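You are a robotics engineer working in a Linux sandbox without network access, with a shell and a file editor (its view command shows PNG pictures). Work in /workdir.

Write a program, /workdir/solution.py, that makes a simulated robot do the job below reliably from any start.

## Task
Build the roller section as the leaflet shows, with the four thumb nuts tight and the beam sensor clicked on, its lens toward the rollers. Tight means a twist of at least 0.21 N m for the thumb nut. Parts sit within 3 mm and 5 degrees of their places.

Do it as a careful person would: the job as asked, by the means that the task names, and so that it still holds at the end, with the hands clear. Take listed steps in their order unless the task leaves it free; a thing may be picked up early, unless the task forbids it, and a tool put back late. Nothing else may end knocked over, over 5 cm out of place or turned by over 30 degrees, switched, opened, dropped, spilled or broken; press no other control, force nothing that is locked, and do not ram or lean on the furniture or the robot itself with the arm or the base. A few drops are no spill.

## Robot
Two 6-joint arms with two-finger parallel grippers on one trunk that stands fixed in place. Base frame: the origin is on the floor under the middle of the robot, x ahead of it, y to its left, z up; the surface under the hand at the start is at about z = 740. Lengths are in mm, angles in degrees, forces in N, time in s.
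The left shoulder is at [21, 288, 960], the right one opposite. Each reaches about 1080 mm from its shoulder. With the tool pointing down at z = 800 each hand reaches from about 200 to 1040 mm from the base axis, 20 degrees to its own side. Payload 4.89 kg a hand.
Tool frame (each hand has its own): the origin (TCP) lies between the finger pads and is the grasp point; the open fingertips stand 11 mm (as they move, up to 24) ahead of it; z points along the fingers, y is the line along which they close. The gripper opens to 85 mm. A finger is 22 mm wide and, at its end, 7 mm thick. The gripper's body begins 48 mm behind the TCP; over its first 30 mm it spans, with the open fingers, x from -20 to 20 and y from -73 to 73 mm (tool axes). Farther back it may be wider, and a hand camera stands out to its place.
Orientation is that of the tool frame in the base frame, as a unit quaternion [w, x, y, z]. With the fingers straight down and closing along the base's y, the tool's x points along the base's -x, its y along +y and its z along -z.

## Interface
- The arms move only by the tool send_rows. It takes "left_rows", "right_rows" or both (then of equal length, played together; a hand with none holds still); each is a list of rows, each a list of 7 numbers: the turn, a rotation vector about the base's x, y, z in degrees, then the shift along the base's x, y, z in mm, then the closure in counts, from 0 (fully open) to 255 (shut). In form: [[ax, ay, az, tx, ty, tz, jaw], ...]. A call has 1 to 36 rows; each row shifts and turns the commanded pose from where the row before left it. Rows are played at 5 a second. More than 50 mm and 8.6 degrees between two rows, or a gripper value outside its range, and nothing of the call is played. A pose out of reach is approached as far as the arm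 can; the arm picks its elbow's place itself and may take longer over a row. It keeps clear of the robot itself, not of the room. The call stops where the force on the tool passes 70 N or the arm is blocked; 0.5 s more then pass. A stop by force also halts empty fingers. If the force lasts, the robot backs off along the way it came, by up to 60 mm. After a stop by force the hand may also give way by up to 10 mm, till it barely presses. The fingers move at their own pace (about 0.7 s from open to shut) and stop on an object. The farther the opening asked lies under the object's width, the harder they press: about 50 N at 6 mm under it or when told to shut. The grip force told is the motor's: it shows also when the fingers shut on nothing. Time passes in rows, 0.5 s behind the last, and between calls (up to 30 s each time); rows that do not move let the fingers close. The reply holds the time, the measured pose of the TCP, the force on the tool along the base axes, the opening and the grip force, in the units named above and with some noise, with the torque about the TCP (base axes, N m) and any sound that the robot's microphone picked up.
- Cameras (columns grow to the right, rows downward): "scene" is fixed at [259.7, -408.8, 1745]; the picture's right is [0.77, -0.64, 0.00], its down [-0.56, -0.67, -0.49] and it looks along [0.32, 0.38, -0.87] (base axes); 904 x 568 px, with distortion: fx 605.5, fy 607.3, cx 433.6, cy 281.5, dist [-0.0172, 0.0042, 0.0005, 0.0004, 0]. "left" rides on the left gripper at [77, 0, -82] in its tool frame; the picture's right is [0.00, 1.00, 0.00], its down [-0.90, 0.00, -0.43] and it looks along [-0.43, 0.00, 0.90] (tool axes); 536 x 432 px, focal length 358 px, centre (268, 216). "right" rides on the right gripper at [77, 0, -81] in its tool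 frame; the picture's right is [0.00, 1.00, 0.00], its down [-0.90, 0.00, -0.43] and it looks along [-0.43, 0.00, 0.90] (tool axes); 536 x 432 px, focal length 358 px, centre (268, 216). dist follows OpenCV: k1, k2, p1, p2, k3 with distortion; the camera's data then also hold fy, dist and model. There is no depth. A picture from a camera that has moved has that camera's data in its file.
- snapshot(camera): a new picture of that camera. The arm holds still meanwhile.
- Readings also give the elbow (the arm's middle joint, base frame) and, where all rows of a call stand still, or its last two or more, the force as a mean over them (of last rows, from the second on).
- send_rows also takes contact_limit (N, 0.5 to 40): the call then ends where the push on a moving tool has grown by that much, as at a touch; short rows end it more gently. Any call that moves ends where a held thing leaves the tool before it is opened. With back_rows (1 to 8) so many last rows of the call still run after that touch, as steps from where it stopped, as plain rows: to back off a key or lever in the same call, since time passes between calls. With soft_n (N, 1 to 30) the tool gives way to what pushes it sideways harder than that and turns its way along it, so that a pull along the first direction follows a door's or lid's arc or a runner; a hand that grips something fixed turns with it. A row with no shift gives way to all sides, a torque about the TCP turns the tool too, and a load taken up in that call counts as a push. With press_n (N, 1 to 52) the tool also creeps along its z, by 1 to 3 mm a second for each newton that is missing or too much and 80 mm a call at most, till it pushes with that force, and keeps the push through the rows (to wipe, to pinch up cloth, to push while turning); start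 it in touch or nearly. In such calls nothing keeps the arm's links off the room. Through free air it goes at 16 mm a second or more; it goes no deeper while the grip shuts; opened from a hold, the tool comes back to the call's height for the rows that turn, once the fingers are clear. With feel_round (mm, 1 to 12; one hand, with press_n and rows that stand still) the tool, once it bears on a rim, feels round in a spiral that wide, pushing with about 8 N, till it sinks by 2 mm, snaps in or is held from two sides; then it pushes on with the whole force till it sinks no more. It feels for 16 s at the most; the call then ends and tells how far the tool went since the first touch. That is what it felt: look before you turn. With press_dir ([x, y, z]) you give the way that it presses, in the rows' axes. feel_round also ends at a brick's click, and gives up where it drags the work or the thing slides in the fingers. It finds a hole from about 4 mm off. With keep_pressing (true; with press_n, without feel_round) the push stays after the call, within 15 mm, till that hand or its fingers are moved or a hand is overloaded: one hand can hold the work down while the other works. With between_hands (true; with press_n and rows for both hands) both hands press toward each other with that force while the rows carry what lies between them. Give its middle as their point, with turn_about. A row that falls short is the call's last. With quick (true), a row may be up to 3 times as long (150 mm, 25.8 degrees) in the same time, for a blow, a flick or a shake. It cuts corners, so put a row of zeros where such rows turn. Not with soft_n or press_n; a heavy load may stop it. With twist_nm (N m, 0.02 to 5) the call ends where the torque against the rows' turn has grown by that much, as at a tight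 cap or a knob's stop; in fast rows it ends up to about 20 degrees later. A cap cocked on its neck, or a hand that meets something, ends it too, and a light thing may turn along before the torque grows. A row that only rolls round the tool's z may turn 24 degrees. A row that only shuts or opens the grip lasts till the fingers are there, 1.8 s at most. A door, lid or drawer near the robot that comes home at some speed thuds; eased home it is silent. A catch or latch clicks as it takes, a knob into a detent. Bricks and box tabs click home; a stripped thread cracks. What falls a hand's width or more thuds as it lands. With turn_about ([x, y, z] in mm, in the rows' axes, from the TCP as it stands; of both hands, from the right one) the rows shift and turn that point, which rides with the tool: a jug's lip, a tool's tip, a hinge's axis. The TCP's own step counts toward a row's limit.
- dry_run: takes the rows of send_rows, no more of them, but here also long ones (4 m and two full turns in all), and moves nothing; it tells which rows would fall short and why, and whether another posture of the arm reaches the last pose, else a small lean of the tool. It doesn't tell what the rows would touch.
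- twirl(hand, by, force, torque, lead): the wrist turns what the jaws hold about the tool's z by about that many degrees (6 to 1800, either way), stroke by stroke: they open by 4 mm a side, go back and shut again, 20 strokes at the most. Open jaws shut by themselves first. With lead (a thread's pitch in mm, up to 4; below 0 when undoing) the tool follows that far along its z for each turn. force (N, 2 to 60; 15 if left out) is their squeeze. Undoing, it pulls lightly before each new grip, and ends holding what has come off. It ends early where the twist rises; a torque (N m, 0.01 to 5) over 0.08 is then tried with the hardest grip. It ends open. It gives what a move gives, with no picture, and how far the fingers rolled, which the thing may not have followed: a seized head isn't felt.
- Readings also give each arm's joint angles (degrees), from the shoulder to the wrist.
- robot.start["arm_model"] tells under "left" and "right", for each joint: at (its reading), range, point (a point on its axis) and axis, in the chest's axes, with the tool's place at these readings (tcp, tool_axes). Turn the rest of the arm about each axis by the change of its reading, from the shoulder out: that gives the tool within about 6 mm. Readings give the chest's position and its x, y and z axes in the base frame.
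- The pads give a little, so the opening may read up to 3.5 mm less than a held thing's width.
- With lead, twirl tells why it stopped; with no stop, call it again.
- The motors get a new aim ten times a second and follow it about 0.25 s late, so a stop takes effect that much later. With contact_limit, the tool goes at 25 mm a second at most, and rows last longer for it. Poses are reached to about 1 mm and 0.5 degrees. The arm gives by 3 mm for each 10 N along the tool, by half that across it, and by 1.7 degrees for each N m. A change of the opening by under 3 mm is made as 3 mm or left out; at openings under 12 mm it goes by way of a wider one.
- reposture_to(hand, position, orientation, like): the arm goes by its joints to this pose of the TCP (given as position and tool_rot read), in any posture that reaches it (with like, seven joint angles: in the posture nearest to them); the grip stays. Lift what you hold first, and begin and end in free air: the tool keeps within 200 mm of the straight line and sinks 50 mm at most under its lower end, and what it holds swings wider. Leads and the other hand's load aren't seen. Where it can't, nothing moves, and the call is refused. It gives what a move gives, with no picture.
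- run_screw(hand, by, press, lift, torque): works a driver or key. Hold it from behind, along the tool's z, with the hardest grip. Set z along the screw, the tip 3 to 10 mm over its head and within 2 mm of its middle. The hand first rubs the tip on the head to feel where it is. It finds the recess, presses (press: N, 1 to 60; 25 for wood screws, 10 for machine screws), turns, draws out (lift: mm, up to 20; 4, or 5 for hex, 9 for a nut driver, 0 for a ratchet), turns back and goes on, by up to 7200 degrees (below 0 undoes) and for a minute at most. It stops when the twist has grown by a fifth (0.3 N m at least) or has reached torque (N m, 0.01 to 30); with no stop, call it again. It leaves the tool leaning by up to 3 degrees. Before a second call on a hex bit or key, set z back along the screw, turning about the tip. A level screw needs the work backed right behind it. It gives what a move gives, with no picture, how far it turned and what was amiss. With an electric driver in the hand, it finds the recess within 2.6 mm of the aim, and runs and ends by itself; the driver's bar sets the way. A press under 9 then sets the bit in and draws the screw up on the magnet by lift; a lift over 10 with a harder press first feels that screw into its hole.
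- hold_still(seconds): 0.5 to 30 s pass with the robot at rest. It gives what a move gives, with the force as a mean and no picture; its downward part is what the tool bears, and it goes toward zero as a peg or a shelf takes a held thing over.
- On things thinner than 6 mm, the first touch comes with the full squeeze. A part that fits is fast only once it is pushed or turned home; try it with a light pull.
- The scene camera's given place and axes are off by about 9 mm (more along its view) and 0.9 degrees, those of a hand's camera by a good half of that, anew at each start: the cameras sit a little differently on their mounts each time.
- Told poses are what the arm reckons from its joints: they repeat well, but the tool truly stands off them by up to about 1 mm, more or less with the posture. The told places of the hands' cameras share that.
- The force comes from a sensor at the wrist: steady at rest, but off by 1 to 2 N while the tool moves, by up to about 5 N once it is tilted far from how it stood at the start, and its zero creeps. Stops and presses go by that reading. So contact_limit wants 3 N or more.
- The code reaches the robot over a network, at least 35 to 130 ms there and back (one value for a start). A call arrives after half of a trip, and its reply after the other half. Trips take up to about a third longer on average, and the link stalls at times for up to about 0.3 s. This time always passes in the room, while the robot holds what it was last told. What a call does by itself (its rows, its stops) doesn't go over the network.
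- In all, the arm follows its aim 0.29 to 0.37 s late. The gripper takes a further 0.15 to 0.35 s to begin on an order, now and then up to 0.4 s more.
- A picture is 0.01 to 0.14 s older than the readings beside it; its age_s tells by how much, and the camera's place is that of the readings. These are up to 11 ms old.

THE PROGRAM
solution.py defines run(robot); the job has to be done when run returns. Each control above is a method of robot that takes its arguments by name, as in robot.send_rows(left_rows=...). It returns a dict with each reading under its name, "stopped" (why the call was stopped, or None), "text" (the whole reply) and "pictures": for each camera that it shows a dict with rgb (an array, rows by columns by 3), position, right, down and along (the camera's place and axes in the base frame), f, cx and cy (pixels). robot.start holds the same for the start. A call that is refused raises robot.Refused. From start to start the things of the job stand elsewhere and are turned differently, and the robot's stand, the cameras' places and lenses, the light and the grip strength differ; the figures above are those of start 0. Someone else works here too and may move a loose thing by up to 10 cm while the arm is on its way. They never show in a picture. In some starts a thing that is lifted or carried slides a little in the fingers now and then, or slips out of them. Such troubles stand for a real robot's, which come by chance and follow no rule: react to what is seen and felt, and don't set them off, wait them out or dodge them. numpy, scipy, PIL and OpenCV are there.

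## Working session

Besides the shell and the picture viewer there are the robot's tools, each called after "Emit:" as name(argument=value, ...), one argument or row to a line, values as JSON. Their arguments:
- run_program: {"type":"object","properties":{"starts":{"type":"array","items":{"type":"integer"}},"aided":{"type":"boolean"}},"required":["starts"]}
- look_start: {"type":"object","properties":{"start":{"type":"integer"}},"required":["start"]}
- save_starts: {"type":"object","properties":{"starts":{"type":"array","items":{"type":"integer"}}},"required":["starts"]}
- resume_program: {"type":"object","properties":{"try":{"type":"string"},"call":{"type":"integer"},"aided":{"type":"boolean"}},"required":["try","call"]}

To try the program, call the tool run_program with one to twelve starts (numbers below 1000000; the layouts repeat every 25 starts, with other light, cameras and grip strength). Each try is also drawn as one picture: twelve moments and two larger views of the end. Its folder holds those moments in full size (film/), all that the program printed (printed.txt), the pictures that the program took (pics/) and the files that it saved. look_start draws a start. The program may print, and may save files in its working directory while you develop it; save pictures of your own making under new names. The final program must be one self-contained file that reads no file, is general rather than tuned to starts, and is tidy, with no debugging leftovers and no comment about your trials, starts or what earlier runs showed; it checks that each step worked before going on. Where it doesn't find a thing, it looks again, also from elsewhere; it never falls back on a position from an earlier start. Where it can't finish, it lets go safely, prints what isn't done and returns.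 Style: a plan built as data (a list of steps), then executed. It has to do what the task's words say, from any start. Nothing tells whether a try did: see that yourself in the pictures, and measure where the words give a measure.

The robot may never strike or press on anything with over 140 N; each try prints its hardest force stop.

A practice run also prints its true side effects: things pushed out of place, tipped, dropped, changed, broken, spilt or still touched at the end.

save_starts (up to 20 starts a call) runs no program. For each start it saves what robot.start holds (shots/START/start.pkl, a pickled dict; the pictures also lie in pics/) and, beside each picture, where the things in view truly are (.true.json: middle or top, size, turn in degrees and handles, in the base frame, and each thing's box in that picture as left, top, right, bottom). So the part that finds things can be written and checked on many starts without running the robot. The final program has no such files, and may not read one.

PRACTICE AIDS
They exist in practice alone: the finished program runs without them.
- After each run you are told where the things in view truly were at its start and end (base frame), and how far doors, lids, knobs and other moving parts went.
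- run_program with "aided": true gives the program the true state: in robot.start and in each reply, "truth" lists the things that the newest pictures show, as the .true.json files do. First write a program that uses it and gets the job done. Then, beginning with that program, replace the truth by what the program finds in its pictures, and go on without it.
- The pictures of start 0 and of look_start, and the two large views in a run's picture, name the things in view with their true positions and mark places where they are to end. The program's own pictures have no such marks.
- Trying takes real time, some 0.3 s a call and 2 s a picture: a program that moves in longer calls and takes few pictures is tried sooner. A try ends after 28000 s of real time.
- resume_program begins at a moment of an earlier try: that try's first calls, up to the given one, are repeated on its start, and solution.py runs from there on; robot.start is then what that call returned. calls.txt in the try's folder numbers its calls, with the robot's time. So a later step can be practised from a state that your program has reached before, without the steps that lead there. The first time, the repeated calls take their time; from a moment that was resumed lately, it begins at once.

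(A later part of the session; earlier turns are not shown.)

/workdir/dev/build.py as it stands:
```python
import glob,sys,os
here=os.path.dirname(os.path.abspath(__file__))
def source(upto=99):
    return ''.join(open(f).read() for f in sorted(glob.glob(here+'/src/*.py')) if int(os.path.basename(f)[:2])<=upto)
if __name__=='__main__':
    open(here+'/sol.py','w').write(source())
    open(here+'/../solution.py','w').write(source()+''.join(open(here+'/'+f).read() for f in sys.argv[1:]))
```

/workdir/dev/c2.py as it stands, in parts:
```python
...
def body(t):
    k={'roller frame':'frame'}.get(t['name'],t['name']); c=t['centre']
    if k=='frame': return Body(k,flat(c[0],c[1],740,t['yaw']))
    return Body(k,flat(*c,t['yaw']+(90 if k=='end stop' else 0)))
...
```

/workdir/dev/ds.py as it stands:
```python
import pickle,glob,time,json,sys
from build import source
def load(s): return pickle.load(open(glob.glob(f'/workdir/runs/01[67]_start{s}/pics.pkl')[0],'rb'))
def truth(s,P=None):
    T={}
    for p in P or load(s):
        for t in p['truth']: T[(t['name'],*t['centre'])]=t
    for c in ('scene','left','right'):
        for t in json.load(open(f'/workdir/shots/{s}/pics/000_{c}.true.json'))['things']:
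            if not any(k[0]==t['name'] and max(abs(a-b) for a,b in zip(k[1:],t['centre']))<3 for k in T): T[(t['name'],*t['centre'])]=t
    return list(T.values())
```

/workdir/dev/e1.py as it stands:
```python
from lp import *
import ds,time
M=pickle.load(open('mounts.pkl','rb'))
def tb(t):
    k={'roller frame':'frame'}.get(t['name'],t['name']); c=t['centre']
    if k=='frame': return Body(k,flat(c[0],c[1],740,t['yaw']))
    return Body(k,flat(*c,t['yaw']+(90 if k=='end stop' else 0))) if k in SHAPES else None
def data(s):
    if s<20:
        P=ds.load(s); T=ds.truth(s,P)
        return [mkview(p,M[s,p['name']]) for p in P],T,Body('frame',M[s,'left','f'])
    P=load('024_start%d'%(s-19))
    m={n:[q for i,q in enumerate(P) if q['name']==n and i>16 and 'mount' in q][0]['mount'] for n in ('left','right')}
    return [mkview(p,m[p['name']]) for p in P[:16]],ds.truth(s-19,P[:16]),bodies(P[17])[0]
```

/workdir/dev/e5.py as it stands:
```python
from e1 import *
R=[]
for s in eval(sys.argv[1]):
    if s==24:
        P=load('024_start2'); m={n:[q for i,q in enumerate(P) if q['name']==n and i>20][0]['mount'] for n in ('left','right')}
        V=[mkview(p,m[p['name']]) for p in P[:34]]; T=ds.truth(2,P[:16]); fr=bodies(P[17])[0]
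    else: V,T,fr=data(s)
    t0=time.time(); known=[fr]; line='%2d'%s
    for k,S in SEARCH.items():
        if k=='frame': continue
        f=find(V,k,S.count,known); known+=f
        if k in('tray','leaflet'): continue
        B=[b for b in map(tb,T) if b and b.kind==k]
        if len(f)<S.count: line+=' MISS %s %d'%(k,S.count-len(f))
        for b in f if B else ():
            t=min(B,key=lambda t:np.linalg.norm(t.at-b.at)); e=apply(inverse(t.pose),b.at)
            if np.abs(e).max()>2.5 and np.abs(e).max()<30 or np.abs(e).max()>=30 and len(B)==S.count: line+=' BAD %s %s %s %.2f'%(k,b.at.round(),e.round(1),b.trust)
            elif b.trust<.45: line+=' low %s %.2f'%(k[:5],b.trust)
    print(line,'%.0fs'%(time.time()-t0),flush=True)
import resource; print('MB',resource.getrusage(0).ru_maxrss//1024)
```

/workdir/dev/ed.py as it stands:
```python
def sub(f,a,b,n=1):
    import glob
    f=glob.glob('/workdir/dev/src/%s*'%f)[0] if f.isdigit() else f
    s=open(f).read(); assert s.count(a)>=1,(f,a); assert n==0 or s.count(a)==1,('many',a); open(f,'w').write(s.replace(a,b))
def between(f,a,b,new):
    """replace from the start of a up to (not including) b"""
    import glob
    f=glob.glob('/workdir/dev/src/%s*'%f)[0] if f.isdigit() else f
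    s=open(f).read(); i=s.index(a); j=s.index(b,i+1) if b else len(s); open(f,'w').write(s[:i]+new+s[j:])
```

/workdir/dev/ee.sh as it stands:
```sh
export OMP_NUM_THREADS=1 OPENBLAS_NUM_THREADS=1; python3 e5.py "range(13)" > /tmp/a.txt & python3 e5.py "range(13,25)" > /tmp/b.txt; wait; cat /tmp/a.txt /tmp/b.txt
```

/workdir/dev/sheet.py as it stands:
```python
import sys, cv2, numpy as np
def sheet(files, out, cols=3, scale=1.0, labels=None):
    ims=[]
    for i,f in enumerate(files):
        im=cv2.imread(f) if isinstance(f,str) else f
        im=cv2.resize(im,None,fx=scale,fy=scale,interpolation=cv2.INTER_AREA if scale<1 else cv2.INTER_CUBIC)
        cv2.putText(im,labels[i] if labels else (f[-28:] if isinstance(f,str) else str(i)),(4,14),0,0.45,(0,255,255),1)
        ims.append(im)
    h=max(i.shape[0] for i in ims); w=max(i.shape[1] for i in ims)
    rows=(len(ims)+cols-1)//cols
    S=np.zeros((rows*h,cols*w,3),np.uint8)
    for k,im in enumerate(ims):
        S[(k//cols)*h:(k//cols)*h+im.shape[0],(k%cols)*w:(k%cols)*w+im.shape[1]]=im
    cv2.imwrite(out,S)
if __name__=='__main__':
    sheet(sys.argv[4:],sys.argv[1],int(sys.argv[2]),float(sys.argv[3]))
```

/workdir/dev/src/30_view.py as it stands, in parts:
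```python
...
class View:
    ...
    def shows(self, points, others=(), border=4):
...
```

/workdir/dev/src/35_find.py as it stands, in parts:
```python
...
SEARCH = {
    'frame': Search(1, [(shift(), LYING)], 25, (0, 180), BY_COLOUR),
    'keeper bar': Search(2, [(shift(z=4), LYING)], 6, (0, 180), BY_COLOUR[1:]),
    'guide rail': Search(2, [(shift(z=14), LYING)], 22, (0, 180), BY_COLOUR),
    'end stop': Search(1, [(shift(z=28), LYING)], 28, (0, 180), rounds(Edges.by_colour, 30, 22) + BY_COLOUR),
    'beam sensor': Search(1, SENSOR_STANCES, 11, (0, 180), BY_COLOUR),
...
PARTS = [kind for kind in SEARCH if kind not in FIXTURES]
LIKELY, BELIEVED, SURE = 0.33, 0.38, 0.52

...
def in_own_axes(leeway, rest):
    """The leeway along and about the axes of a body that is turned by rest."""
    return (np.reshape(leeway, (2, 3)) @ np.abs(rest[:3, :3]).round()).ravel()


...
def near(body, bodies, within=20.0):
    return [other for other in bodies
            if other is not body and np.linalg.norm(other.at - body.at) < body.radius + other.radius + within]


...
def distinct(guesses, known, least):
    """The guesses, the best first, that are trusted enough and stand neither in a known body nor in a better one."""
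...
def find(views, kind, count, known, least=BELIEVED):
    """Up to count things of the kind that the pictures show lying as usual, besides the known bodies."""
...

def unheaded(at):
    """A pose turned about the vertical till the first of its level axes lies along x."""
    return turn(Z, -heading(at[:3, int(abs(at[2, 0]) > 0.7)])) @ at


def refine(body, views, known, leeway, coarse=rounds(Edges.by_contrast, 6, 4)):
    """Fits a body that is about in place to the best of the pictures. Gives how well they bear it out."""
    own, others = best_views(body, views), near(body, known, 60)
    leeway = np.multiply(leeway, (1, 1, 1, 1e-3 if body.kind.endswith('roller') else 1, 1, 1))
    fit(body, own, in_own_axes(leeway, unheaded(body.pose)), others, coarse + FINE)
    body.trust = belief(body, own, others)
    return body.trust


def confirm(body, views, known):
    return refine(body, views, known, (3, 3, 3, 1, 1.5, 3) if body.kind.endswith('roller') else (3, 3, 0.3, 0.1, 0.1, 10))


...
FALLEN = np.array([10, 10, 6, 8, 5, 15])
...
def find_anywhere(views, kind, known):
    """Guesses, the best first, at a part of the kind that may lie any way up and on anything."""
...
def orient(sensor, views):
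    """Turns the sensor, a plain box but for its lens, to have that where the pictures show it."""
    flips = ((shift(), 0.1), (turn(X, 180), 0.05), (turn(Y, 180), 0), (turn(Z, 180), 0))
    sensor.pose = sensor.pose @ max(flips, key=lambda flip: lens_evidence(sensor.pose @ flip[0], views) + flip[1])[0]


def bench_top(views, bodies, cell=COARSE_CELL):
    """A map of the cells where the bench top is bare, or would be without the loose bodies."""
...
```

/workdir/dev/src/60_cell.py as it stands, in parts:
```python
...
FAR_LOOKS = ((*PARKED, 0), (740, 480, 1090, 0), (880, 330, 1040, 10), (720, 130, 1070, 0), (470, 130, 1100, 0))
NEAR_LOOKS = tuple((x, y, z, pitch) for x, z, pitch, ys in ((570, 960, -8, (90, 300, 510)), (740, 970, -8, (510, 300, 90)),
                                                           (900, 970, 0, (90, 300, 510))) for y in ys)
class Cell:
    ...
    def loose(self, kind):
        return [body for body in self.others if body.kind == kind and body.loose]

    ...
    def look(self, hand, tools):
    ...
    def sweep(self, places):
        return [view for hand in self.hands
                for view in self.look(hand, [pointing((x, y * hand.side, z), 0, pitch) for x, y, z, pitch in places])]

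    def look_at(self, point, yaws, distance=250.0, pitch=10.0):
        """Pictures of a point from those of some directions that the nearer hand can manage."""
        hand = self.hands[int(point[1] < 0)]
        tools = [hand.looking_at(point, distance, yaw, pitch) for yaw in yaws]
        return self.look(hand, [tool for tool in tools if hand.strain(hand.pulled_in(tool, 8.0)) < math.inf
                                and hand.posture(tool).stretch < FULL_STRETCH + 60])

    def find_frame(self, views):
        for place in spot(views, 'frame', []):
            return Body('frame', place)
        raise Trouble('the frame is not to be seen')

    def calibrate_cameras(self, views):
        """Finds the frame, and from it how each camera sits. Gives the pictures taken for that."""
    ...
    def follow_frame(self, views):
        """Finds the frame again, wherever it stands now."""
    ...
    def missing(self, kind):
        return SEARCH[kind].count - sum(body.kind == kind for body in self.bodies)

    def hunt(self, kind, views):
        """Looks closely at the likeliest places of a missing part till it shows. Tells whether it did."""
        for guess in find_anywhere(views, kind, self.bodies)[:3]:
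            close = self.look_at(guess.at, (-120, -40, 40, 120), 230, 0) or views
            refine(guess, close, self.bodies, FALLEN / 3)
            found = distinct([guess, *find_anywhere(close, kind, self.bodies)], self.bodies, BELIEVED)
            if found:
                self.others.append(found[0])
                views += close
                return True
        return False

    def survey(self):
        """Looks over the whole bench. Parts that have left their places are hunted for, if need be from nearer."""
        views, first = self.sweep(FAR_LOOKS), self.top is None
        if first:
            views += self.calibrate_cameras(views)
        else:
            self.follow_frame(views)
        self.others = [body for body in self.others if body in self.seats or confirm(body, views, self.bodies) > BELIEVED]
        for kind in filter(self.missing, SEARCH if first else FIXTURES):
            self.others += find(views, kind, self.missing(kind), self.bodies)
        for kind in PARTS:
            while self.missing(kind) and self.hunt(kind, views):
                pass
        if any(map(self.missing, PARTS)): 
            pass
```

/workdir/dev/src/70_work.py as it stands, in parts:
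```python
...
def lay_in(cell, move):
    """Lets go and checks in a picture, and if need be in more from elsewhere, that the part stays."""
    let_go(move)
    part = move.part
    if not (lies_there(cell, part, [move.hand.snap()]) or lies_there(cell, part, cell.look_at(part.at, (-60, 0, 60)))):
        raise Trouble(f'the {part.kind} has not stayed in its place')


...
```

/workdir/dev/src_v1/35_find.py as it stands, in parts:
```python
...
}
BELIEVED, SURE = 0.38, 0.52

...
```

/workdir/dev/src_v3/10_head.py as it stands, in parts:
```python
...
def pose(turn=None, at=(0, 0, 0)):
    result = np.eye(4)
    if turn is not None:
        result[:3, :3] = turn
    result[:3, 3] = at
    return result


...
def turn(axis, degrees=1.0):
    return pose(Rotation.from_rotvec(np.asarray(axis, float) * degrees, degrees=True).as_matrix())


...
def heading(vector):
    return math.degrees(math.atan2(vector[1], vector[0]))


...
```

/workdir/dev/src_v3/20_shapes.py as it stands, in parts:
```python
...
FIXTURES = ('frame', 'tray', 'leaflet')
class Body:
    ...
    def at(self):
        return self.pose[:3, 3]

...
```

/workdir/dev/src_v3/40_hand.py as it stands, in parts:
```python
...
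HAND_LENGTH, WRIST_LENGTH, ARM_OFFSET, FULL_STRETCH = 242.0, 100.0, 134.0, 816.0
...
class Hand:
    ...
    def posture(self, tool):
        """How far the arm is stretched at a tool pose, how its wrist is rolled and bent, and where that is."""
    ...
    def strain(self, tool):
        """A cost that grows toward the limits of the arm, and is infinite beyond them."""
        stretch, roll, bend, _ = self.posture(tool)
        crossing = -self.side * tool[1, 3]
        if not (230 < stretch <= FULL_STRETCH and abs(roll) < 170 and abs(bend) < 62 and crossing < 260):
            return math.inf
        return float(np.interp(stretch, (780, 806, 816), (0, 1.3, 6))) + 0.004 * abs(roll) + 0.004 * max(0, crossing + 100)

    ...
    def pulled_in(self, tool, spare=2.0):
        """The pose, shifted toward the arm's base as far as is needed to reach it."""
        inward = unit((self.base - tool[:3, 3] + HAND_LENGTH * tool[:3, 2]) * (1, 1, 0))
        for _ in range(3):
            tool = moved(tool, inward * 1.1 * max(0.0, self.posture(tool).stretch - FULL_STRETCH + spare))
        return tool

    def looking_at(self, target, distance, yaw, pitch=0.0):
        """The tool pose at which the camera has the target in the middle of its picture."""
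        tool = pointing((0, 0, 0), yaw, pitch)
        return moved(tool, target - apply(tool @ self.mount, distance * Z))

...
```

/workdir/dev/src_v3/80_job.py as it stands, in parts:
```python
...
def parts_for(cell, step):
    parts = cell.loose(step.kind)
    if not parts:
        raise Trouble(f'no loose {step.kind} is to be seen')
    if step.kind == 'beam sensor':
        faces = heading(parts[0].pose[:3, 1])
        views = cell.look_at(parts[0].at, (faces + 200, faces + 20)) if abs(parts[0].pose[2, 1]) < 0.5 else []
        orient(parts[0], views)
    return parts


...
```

View /workdir/view/a.png

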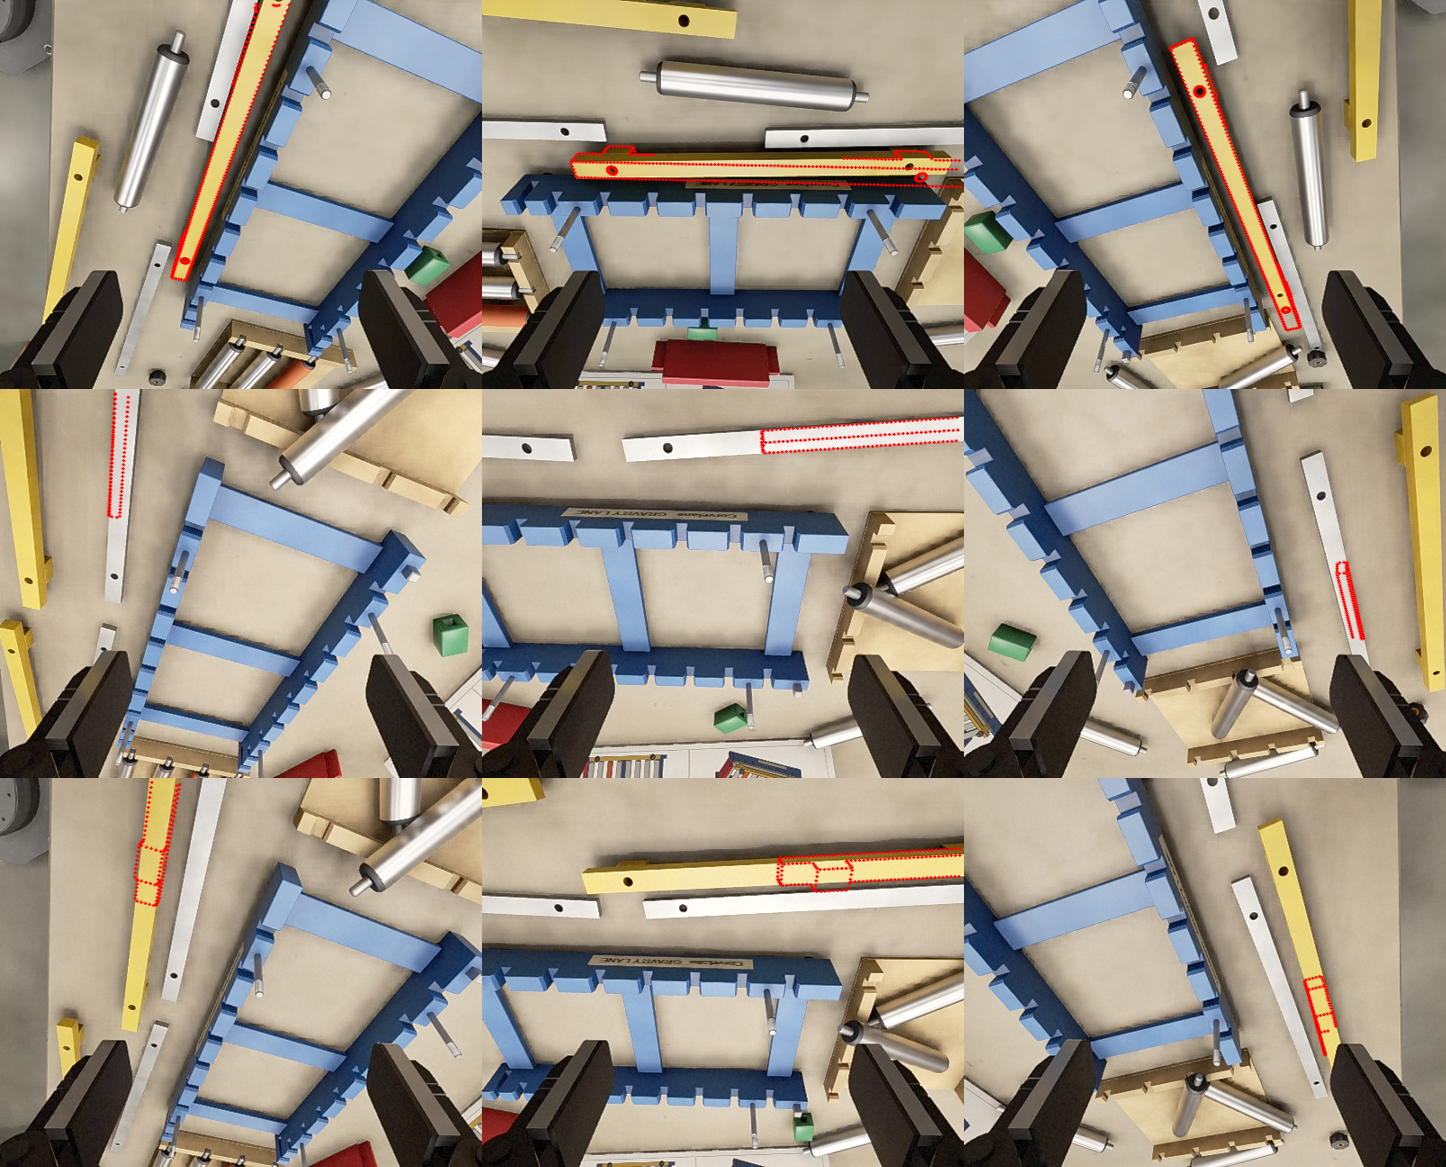

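```bash
cd /workdir/dev; python3 - <<'E'
from ed import *
between('60',"    def look_at","    def find_frame",'''    def look_round(self, body, sides=(-125, -55, 55, 125), pitch=0.0):
        """Pictures of a body from those of some of its sides that the nearer hand can manage."""
        hand, yaw = self.hands[int(body.at[1] < 0)], heading(body.pose[:3, int(abs(body.pose[2, 0]) > 0.7)])
        yaws = sorted((yaw + side + 180) % 360 - 180 for side in sides)
        tools = [hand.looking_at(body.at, 215 + 0.6 * body.radius, yaw, pitch) for yaw in yaws]
        return self.look(hand, [tool for tool in tools if hand.strain(hand.pulled_in(tool, 8.0)) < math.inf
                                and hand.posture(tool).stretch < FULL_STRETCH + 80])

''')
between('60',"    def hunt",None,'''    def hunt(self, kind, views):
        """Looks closely at the likeliest places of a missing part till it shows. Tells whether it did."""
        for guess in find_anywhere(views, kind, self.bodies)[:3]:
            views += self.look_round(guess)
            refine(guess, views, self.bodies, FALLEN / 3)
            rivals = near(guess, find_anywhere(views, kind, self.bodies), -guess.radius)
            for part in distinct([guess, *rivals], self.bodies, BELIEVED):
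                self.others.append(part)
                return True
        return False

    def survey(self):
        """Looks over the whole bench. Parts that are not where they should be are hunted for, if need be from nearer."""
        views, first = self.sweep(FAR_LOOKS), self.top is None
        if first:
            views += self.calibrate_cameras(views)
        else:
            self.follow_frame(views)
        self.others = [body for body in self.others if body in self.seats or confirm(body, views, self.bodies) > BELIEVED]
        for kind in filter(self.missing, SEARCH if first else FIXTURES):
            self.others += find(views, kind, self.missing(kind), self.bodies)
        for places in ((), NEAR_LOOKS):
            views += self.sweep(places) if places and any(map(self.missing, PARTS)) else []
            for kind in PARTS:
                while self.missing(kind) and self.hunt(kind, views):
                    pass
        for sensor in self.loose('beam sensor'):
            orient(sensor, views)
        self.top = bench_top(views, self.others)
''')
sub('35',"LIKELY, BELIEVED, SURE = 0.33, 0.38, 0.52","BELIEVED, SURE = 0.38, 0.52")
sub('70',"cell.look_at(part.at, (-60, 0, 60))","cell.look_round(part)")
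sub('80',"""        faces = heading(parts[0].pose[:3, 1])
        views = cell.look_at(parts[0].at, (faces + 200, faces + 20)) if abs(parts[0].pose[2, 1]) < 0.5 else []
        orient(parts[0], views)
""","""        faces = heading(unheaded(parts[0].pose)[:3, 1])
        orient(parts[0], cell.look_round(parts[0], (faces + 200, faces + 20), 10) if abs(parts[0].pose[2, 1]) < 0.5 else [])
""")
E
bash ee.sh 2>&1 | tr '\n' ';'
```

```text
 0 11s; 1 10s; 2 low keepe 0.39 MISS lane roller 1 19s; 3 21s; 4 20s; 5 10s; 6 20s; 7 BAD lane roller [1051.  363.  757.] [-0.2 -2.3  5. ] 0.55 BAD lane roller [1082. -326.  758.] [-2.6 -2.9  5.8] 0.53 12s; 8 16s; 9 18s;10 low lane  0.44 18s;11 11s;12 11s;MB 238;13 11s;14 17s;15 11s;16 10s;17 low lane  0.40 17s;18 20s;19 low lane  0.44 low lane  0.40 19s;20 11s;21 low keepe 0.42 low lane  0.39 19s;22 19s;23 19s;24 20s;MB 375;
```

```bash
cd /workdir/dev; python3 - <<'E'
from ed import *
between('60',"    def look_round","    def find_frame",'''    def look_at(self, body, yaws, pitch=0.0):
        """Pictures of a body from those of some directions that the nearer hand can manage."""
        hand = self.hands[int(body.at[1] < 0)]
        tools = [hand.looking_at(body.at, 215 + 0.6 * body.radius, yaw, pitch)
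                 for yaw in sorted((yaw + 180) % 360 - 180 for yaw in yaws)]
        return self.look(hand, [tool for tool in tools if hand.strain(hand.pulled_in(tool, 8.0)) < math.inf
                                and hand.posture(tool).stretch < FULL_STRETCH + 80])

    def look_round(self, body):
        return self.look_at(body, level_heading(body.pose) + np.array([-125, -55, 55, 125]))

''')
between('35',"def unheaded","def refine",'''def level_heading(at):
    """The heading of the first of a pose's axes that is about level."""
    return heading(at[:3, int(abs(at[2, 0]) > 0.7)])


''')
sub('35',"in_own_axes(leeway, unheaded(body.pose))","in_own_axes(leeway, turn(Z, -level_heading(body.pose)) @ body.pose)")
sub('80',"""        faces = heading(unheaded(parts[0].pose)[:3, 1])
        orient(parts[0], cell.look_round(parts[0], (faces + 200, faces + 20), 10) if abs(parts[0].pose[2, 1]) < 0.5 else [])
""","""        lens = parts[0].pose[:3, 1]
        orient(parts[0], cell.look_at(parts[0], heading(lens) + np.array([200, 20]), 10) if abs(lens[2]) < 0.5 else [])
""")
E
python3 - <<'E'
from e1 import *
import lp
for s in (2,7):
    V,T,fr=data(s); known=[fr]
    for k,S in SEARCH.items():
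        if k!='frame': known+=find(V,k,S.count,known)
    print(s,[(b.kind[:5],b.at.round(),round(b.trust,2)) for b in known if 'lane' in b.kind or 'keep' in b.kind])
    if s==2:
        print([(t['centre'],t['tilt']) for t in T if 'lane' in t['name']])
        print([(b.at.round(),round(b.trust,2)) for b in find_anywhere(V,'lane roller',known)[:4]])
E
```

```text
2 [('keepe', array([ 623., -176.,  744.]), np.float64(0.79)), ('keepe', array([628., 280., 744.]), np.float64(0.39)), ('lane ', array([917., 432., 753.]), np.float64(0.64)), ('lane ', array([855., 395., 764.]), np.float64(0.6)), ('lane ', array([711., 531., 752.]), np.float64(0.59)), ('lane ', array([638., 104., 759.]), np.float64(0.58)), ('lane ', array([ 755., -221.,  764.]), np.float64(0.5)), ('lane ', array([ 812., -224.,  762.]), np.float64(0.48))]
[([917.0, 432.0, 752.0], 0), ([711.0, 531.0, 752.0], 0), ([855.0, 395.0, 764.0], 0), ([639.0, 104.0, 759.0], 5), ([811.0, -224.0, 764.0], 0), ([1011.0, -230.0, 752.0], 74), ([755.0, -220.0, 764.0], 0)]
[(array([1011., -231.,  753.]), np.float64(0.37))]
7 [('keepe', array([ 730., -155.,  744.]), np.float64(0.86)), ('keepe', array([715., 221., 744.]), np.float64(0.84)), ('lane ', array([849., 330., 764.]), np.float64(0.63)), ('lane ', array([793., 332., 764.]), np.float64(0.61)), ('lane ', array([961., 327., 764.]), np.float64(0.6)), ('lane ', array([ 890., -305.,  764.]), np.float64(0.59)), ('lane ', array([1051.,  363.,  757.]), np.float64(0.55)), ('lane ', array([ 682., -243.,  753.]), np.float64(0.55)), ('lane ', array([1082., -326.,  758.]), np.float64(0.53))]
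```

```bash
cd /workdir/dev; python3 - <<'E'
import glob,re,collections,numpy as np
S=collections.defaultdict(list); L=collections.defaultdict(list); G=collections.defaultdict(list); big=[]
for f in glob.glob('../runs/029*/log.txt')+glob.glob('../runs/028*/log.txt'):
    k=None; last=None
    for l in open(f):
        m=re.match(r'MOVE #\d+ t\d+ (\w+ \w+).*(seat|STAGE)',l)
        if m: k=m[1]+' '+m[2]; after=False
        if l.startswith(' sight'): G[k].append(float(l.split()[-1]))
        if l.startswith(' inhand'):
            S[k].append(float(l.split()[-1])); after=True
            v=np.array(l[l.index('[')+1:l.index(']')].split(),float)
            if np.abs(v).max()>3: big.append((f[8:19],k,v.round().astype(int).tolist(),S[k][-1]))
        if l.startswith(' lower') and k and after and ('nut' in k or 'sensor' in k): L[k].append(float(l.split()[1])); after=False
for k in S: print(k,len(S[k]),'inhand',np.sort(S[k])[:5],'sight',np.sort(G[k])[:4])
for k in L: print(k,np.sort(L[k]))
for b in big: print(b)
E
```

```text
lane roller seat 73 inhand [1.23 1.25 1.28 1.28 1.3 ] sight [0.   0.36 0.38 0.39]
brake roller seat 10 inhand [1.35 1.49 1.51 1.51 1.52] sight [0.51 0.53 0.53 0.55]
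keeper bar seat 16 inhand [1.37 1.55 1.58 1.62 1.64] sight [0.65 0.67 0.68 0.71]
guide rail seat 15 inhand [1.72 1.78 1.8  1.8  1.81] sight [0.82 0.82 0.82 0.83]
thumb nut seat 24 inhand [0.86 0.91 1.07 1.08 1.15] sight [0.02 0.44 0.58 0.69]
end stop seat 5 inhand [1.56 1.62 1.65 1.67 1.71] sight [0.52 0.57 0.6  0.62]
beam sensor STAGE 5 inhand [0.97 1.37 1.64 1.71 1.79] sight [0.76 0.77 0.8  0.85]
beam sensor seat 4 inhand [1.55 1.61 1.76 1.78] sight [0.82 0.83 0.84 0.86]
end stop STAGE 1 inhand [1.44] sight [0.53]
guide rail STAGE 4 inhand [1.66 1.68 1.79 1.8 ] sight [0.81 0.82 0.82 0.82]
thumb nut seat [-3.1 -0.2 -0.2 -0.2 -0.2 -0.1 -0.1  0.1  0.1  0.2  0.3  0.4  0.4  0.4
  0.4  0.5  0.6  0.6  1.4  6.3  6.9  7.   7.   8.5]
beam sensor STAGE [-0.2  0.3  0.4  0.9  2.4]
beam sensor seat [0.2 0.3 0.4 0.6]
('029_start12', 'lane roller seat', [0, 0, 0, 0, 3, 0], 1.58)
('029_start2/', 'end stop seat', [1, 0, -7, 0, 2, 0], 1.56)
('029_start6/', 'thumb nut seat', [-2, 0, 4, 0, -2, 0], 1.07)
('029_start11', 'end stop STAGE', [2, 0, -6, -1, 0, 0], 1.44)
('029_start13', 'lane roller seat', [1, 0, -3, 0, -1, 0], 1.64)
('029_start9/', 'thumb nut seat', [-1, 0, 4, 0, -2, 0], 1.16)
('028_start6/', 'lane roller seat', [0, 0, 3, 0, 0, 0], 1.28)
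```

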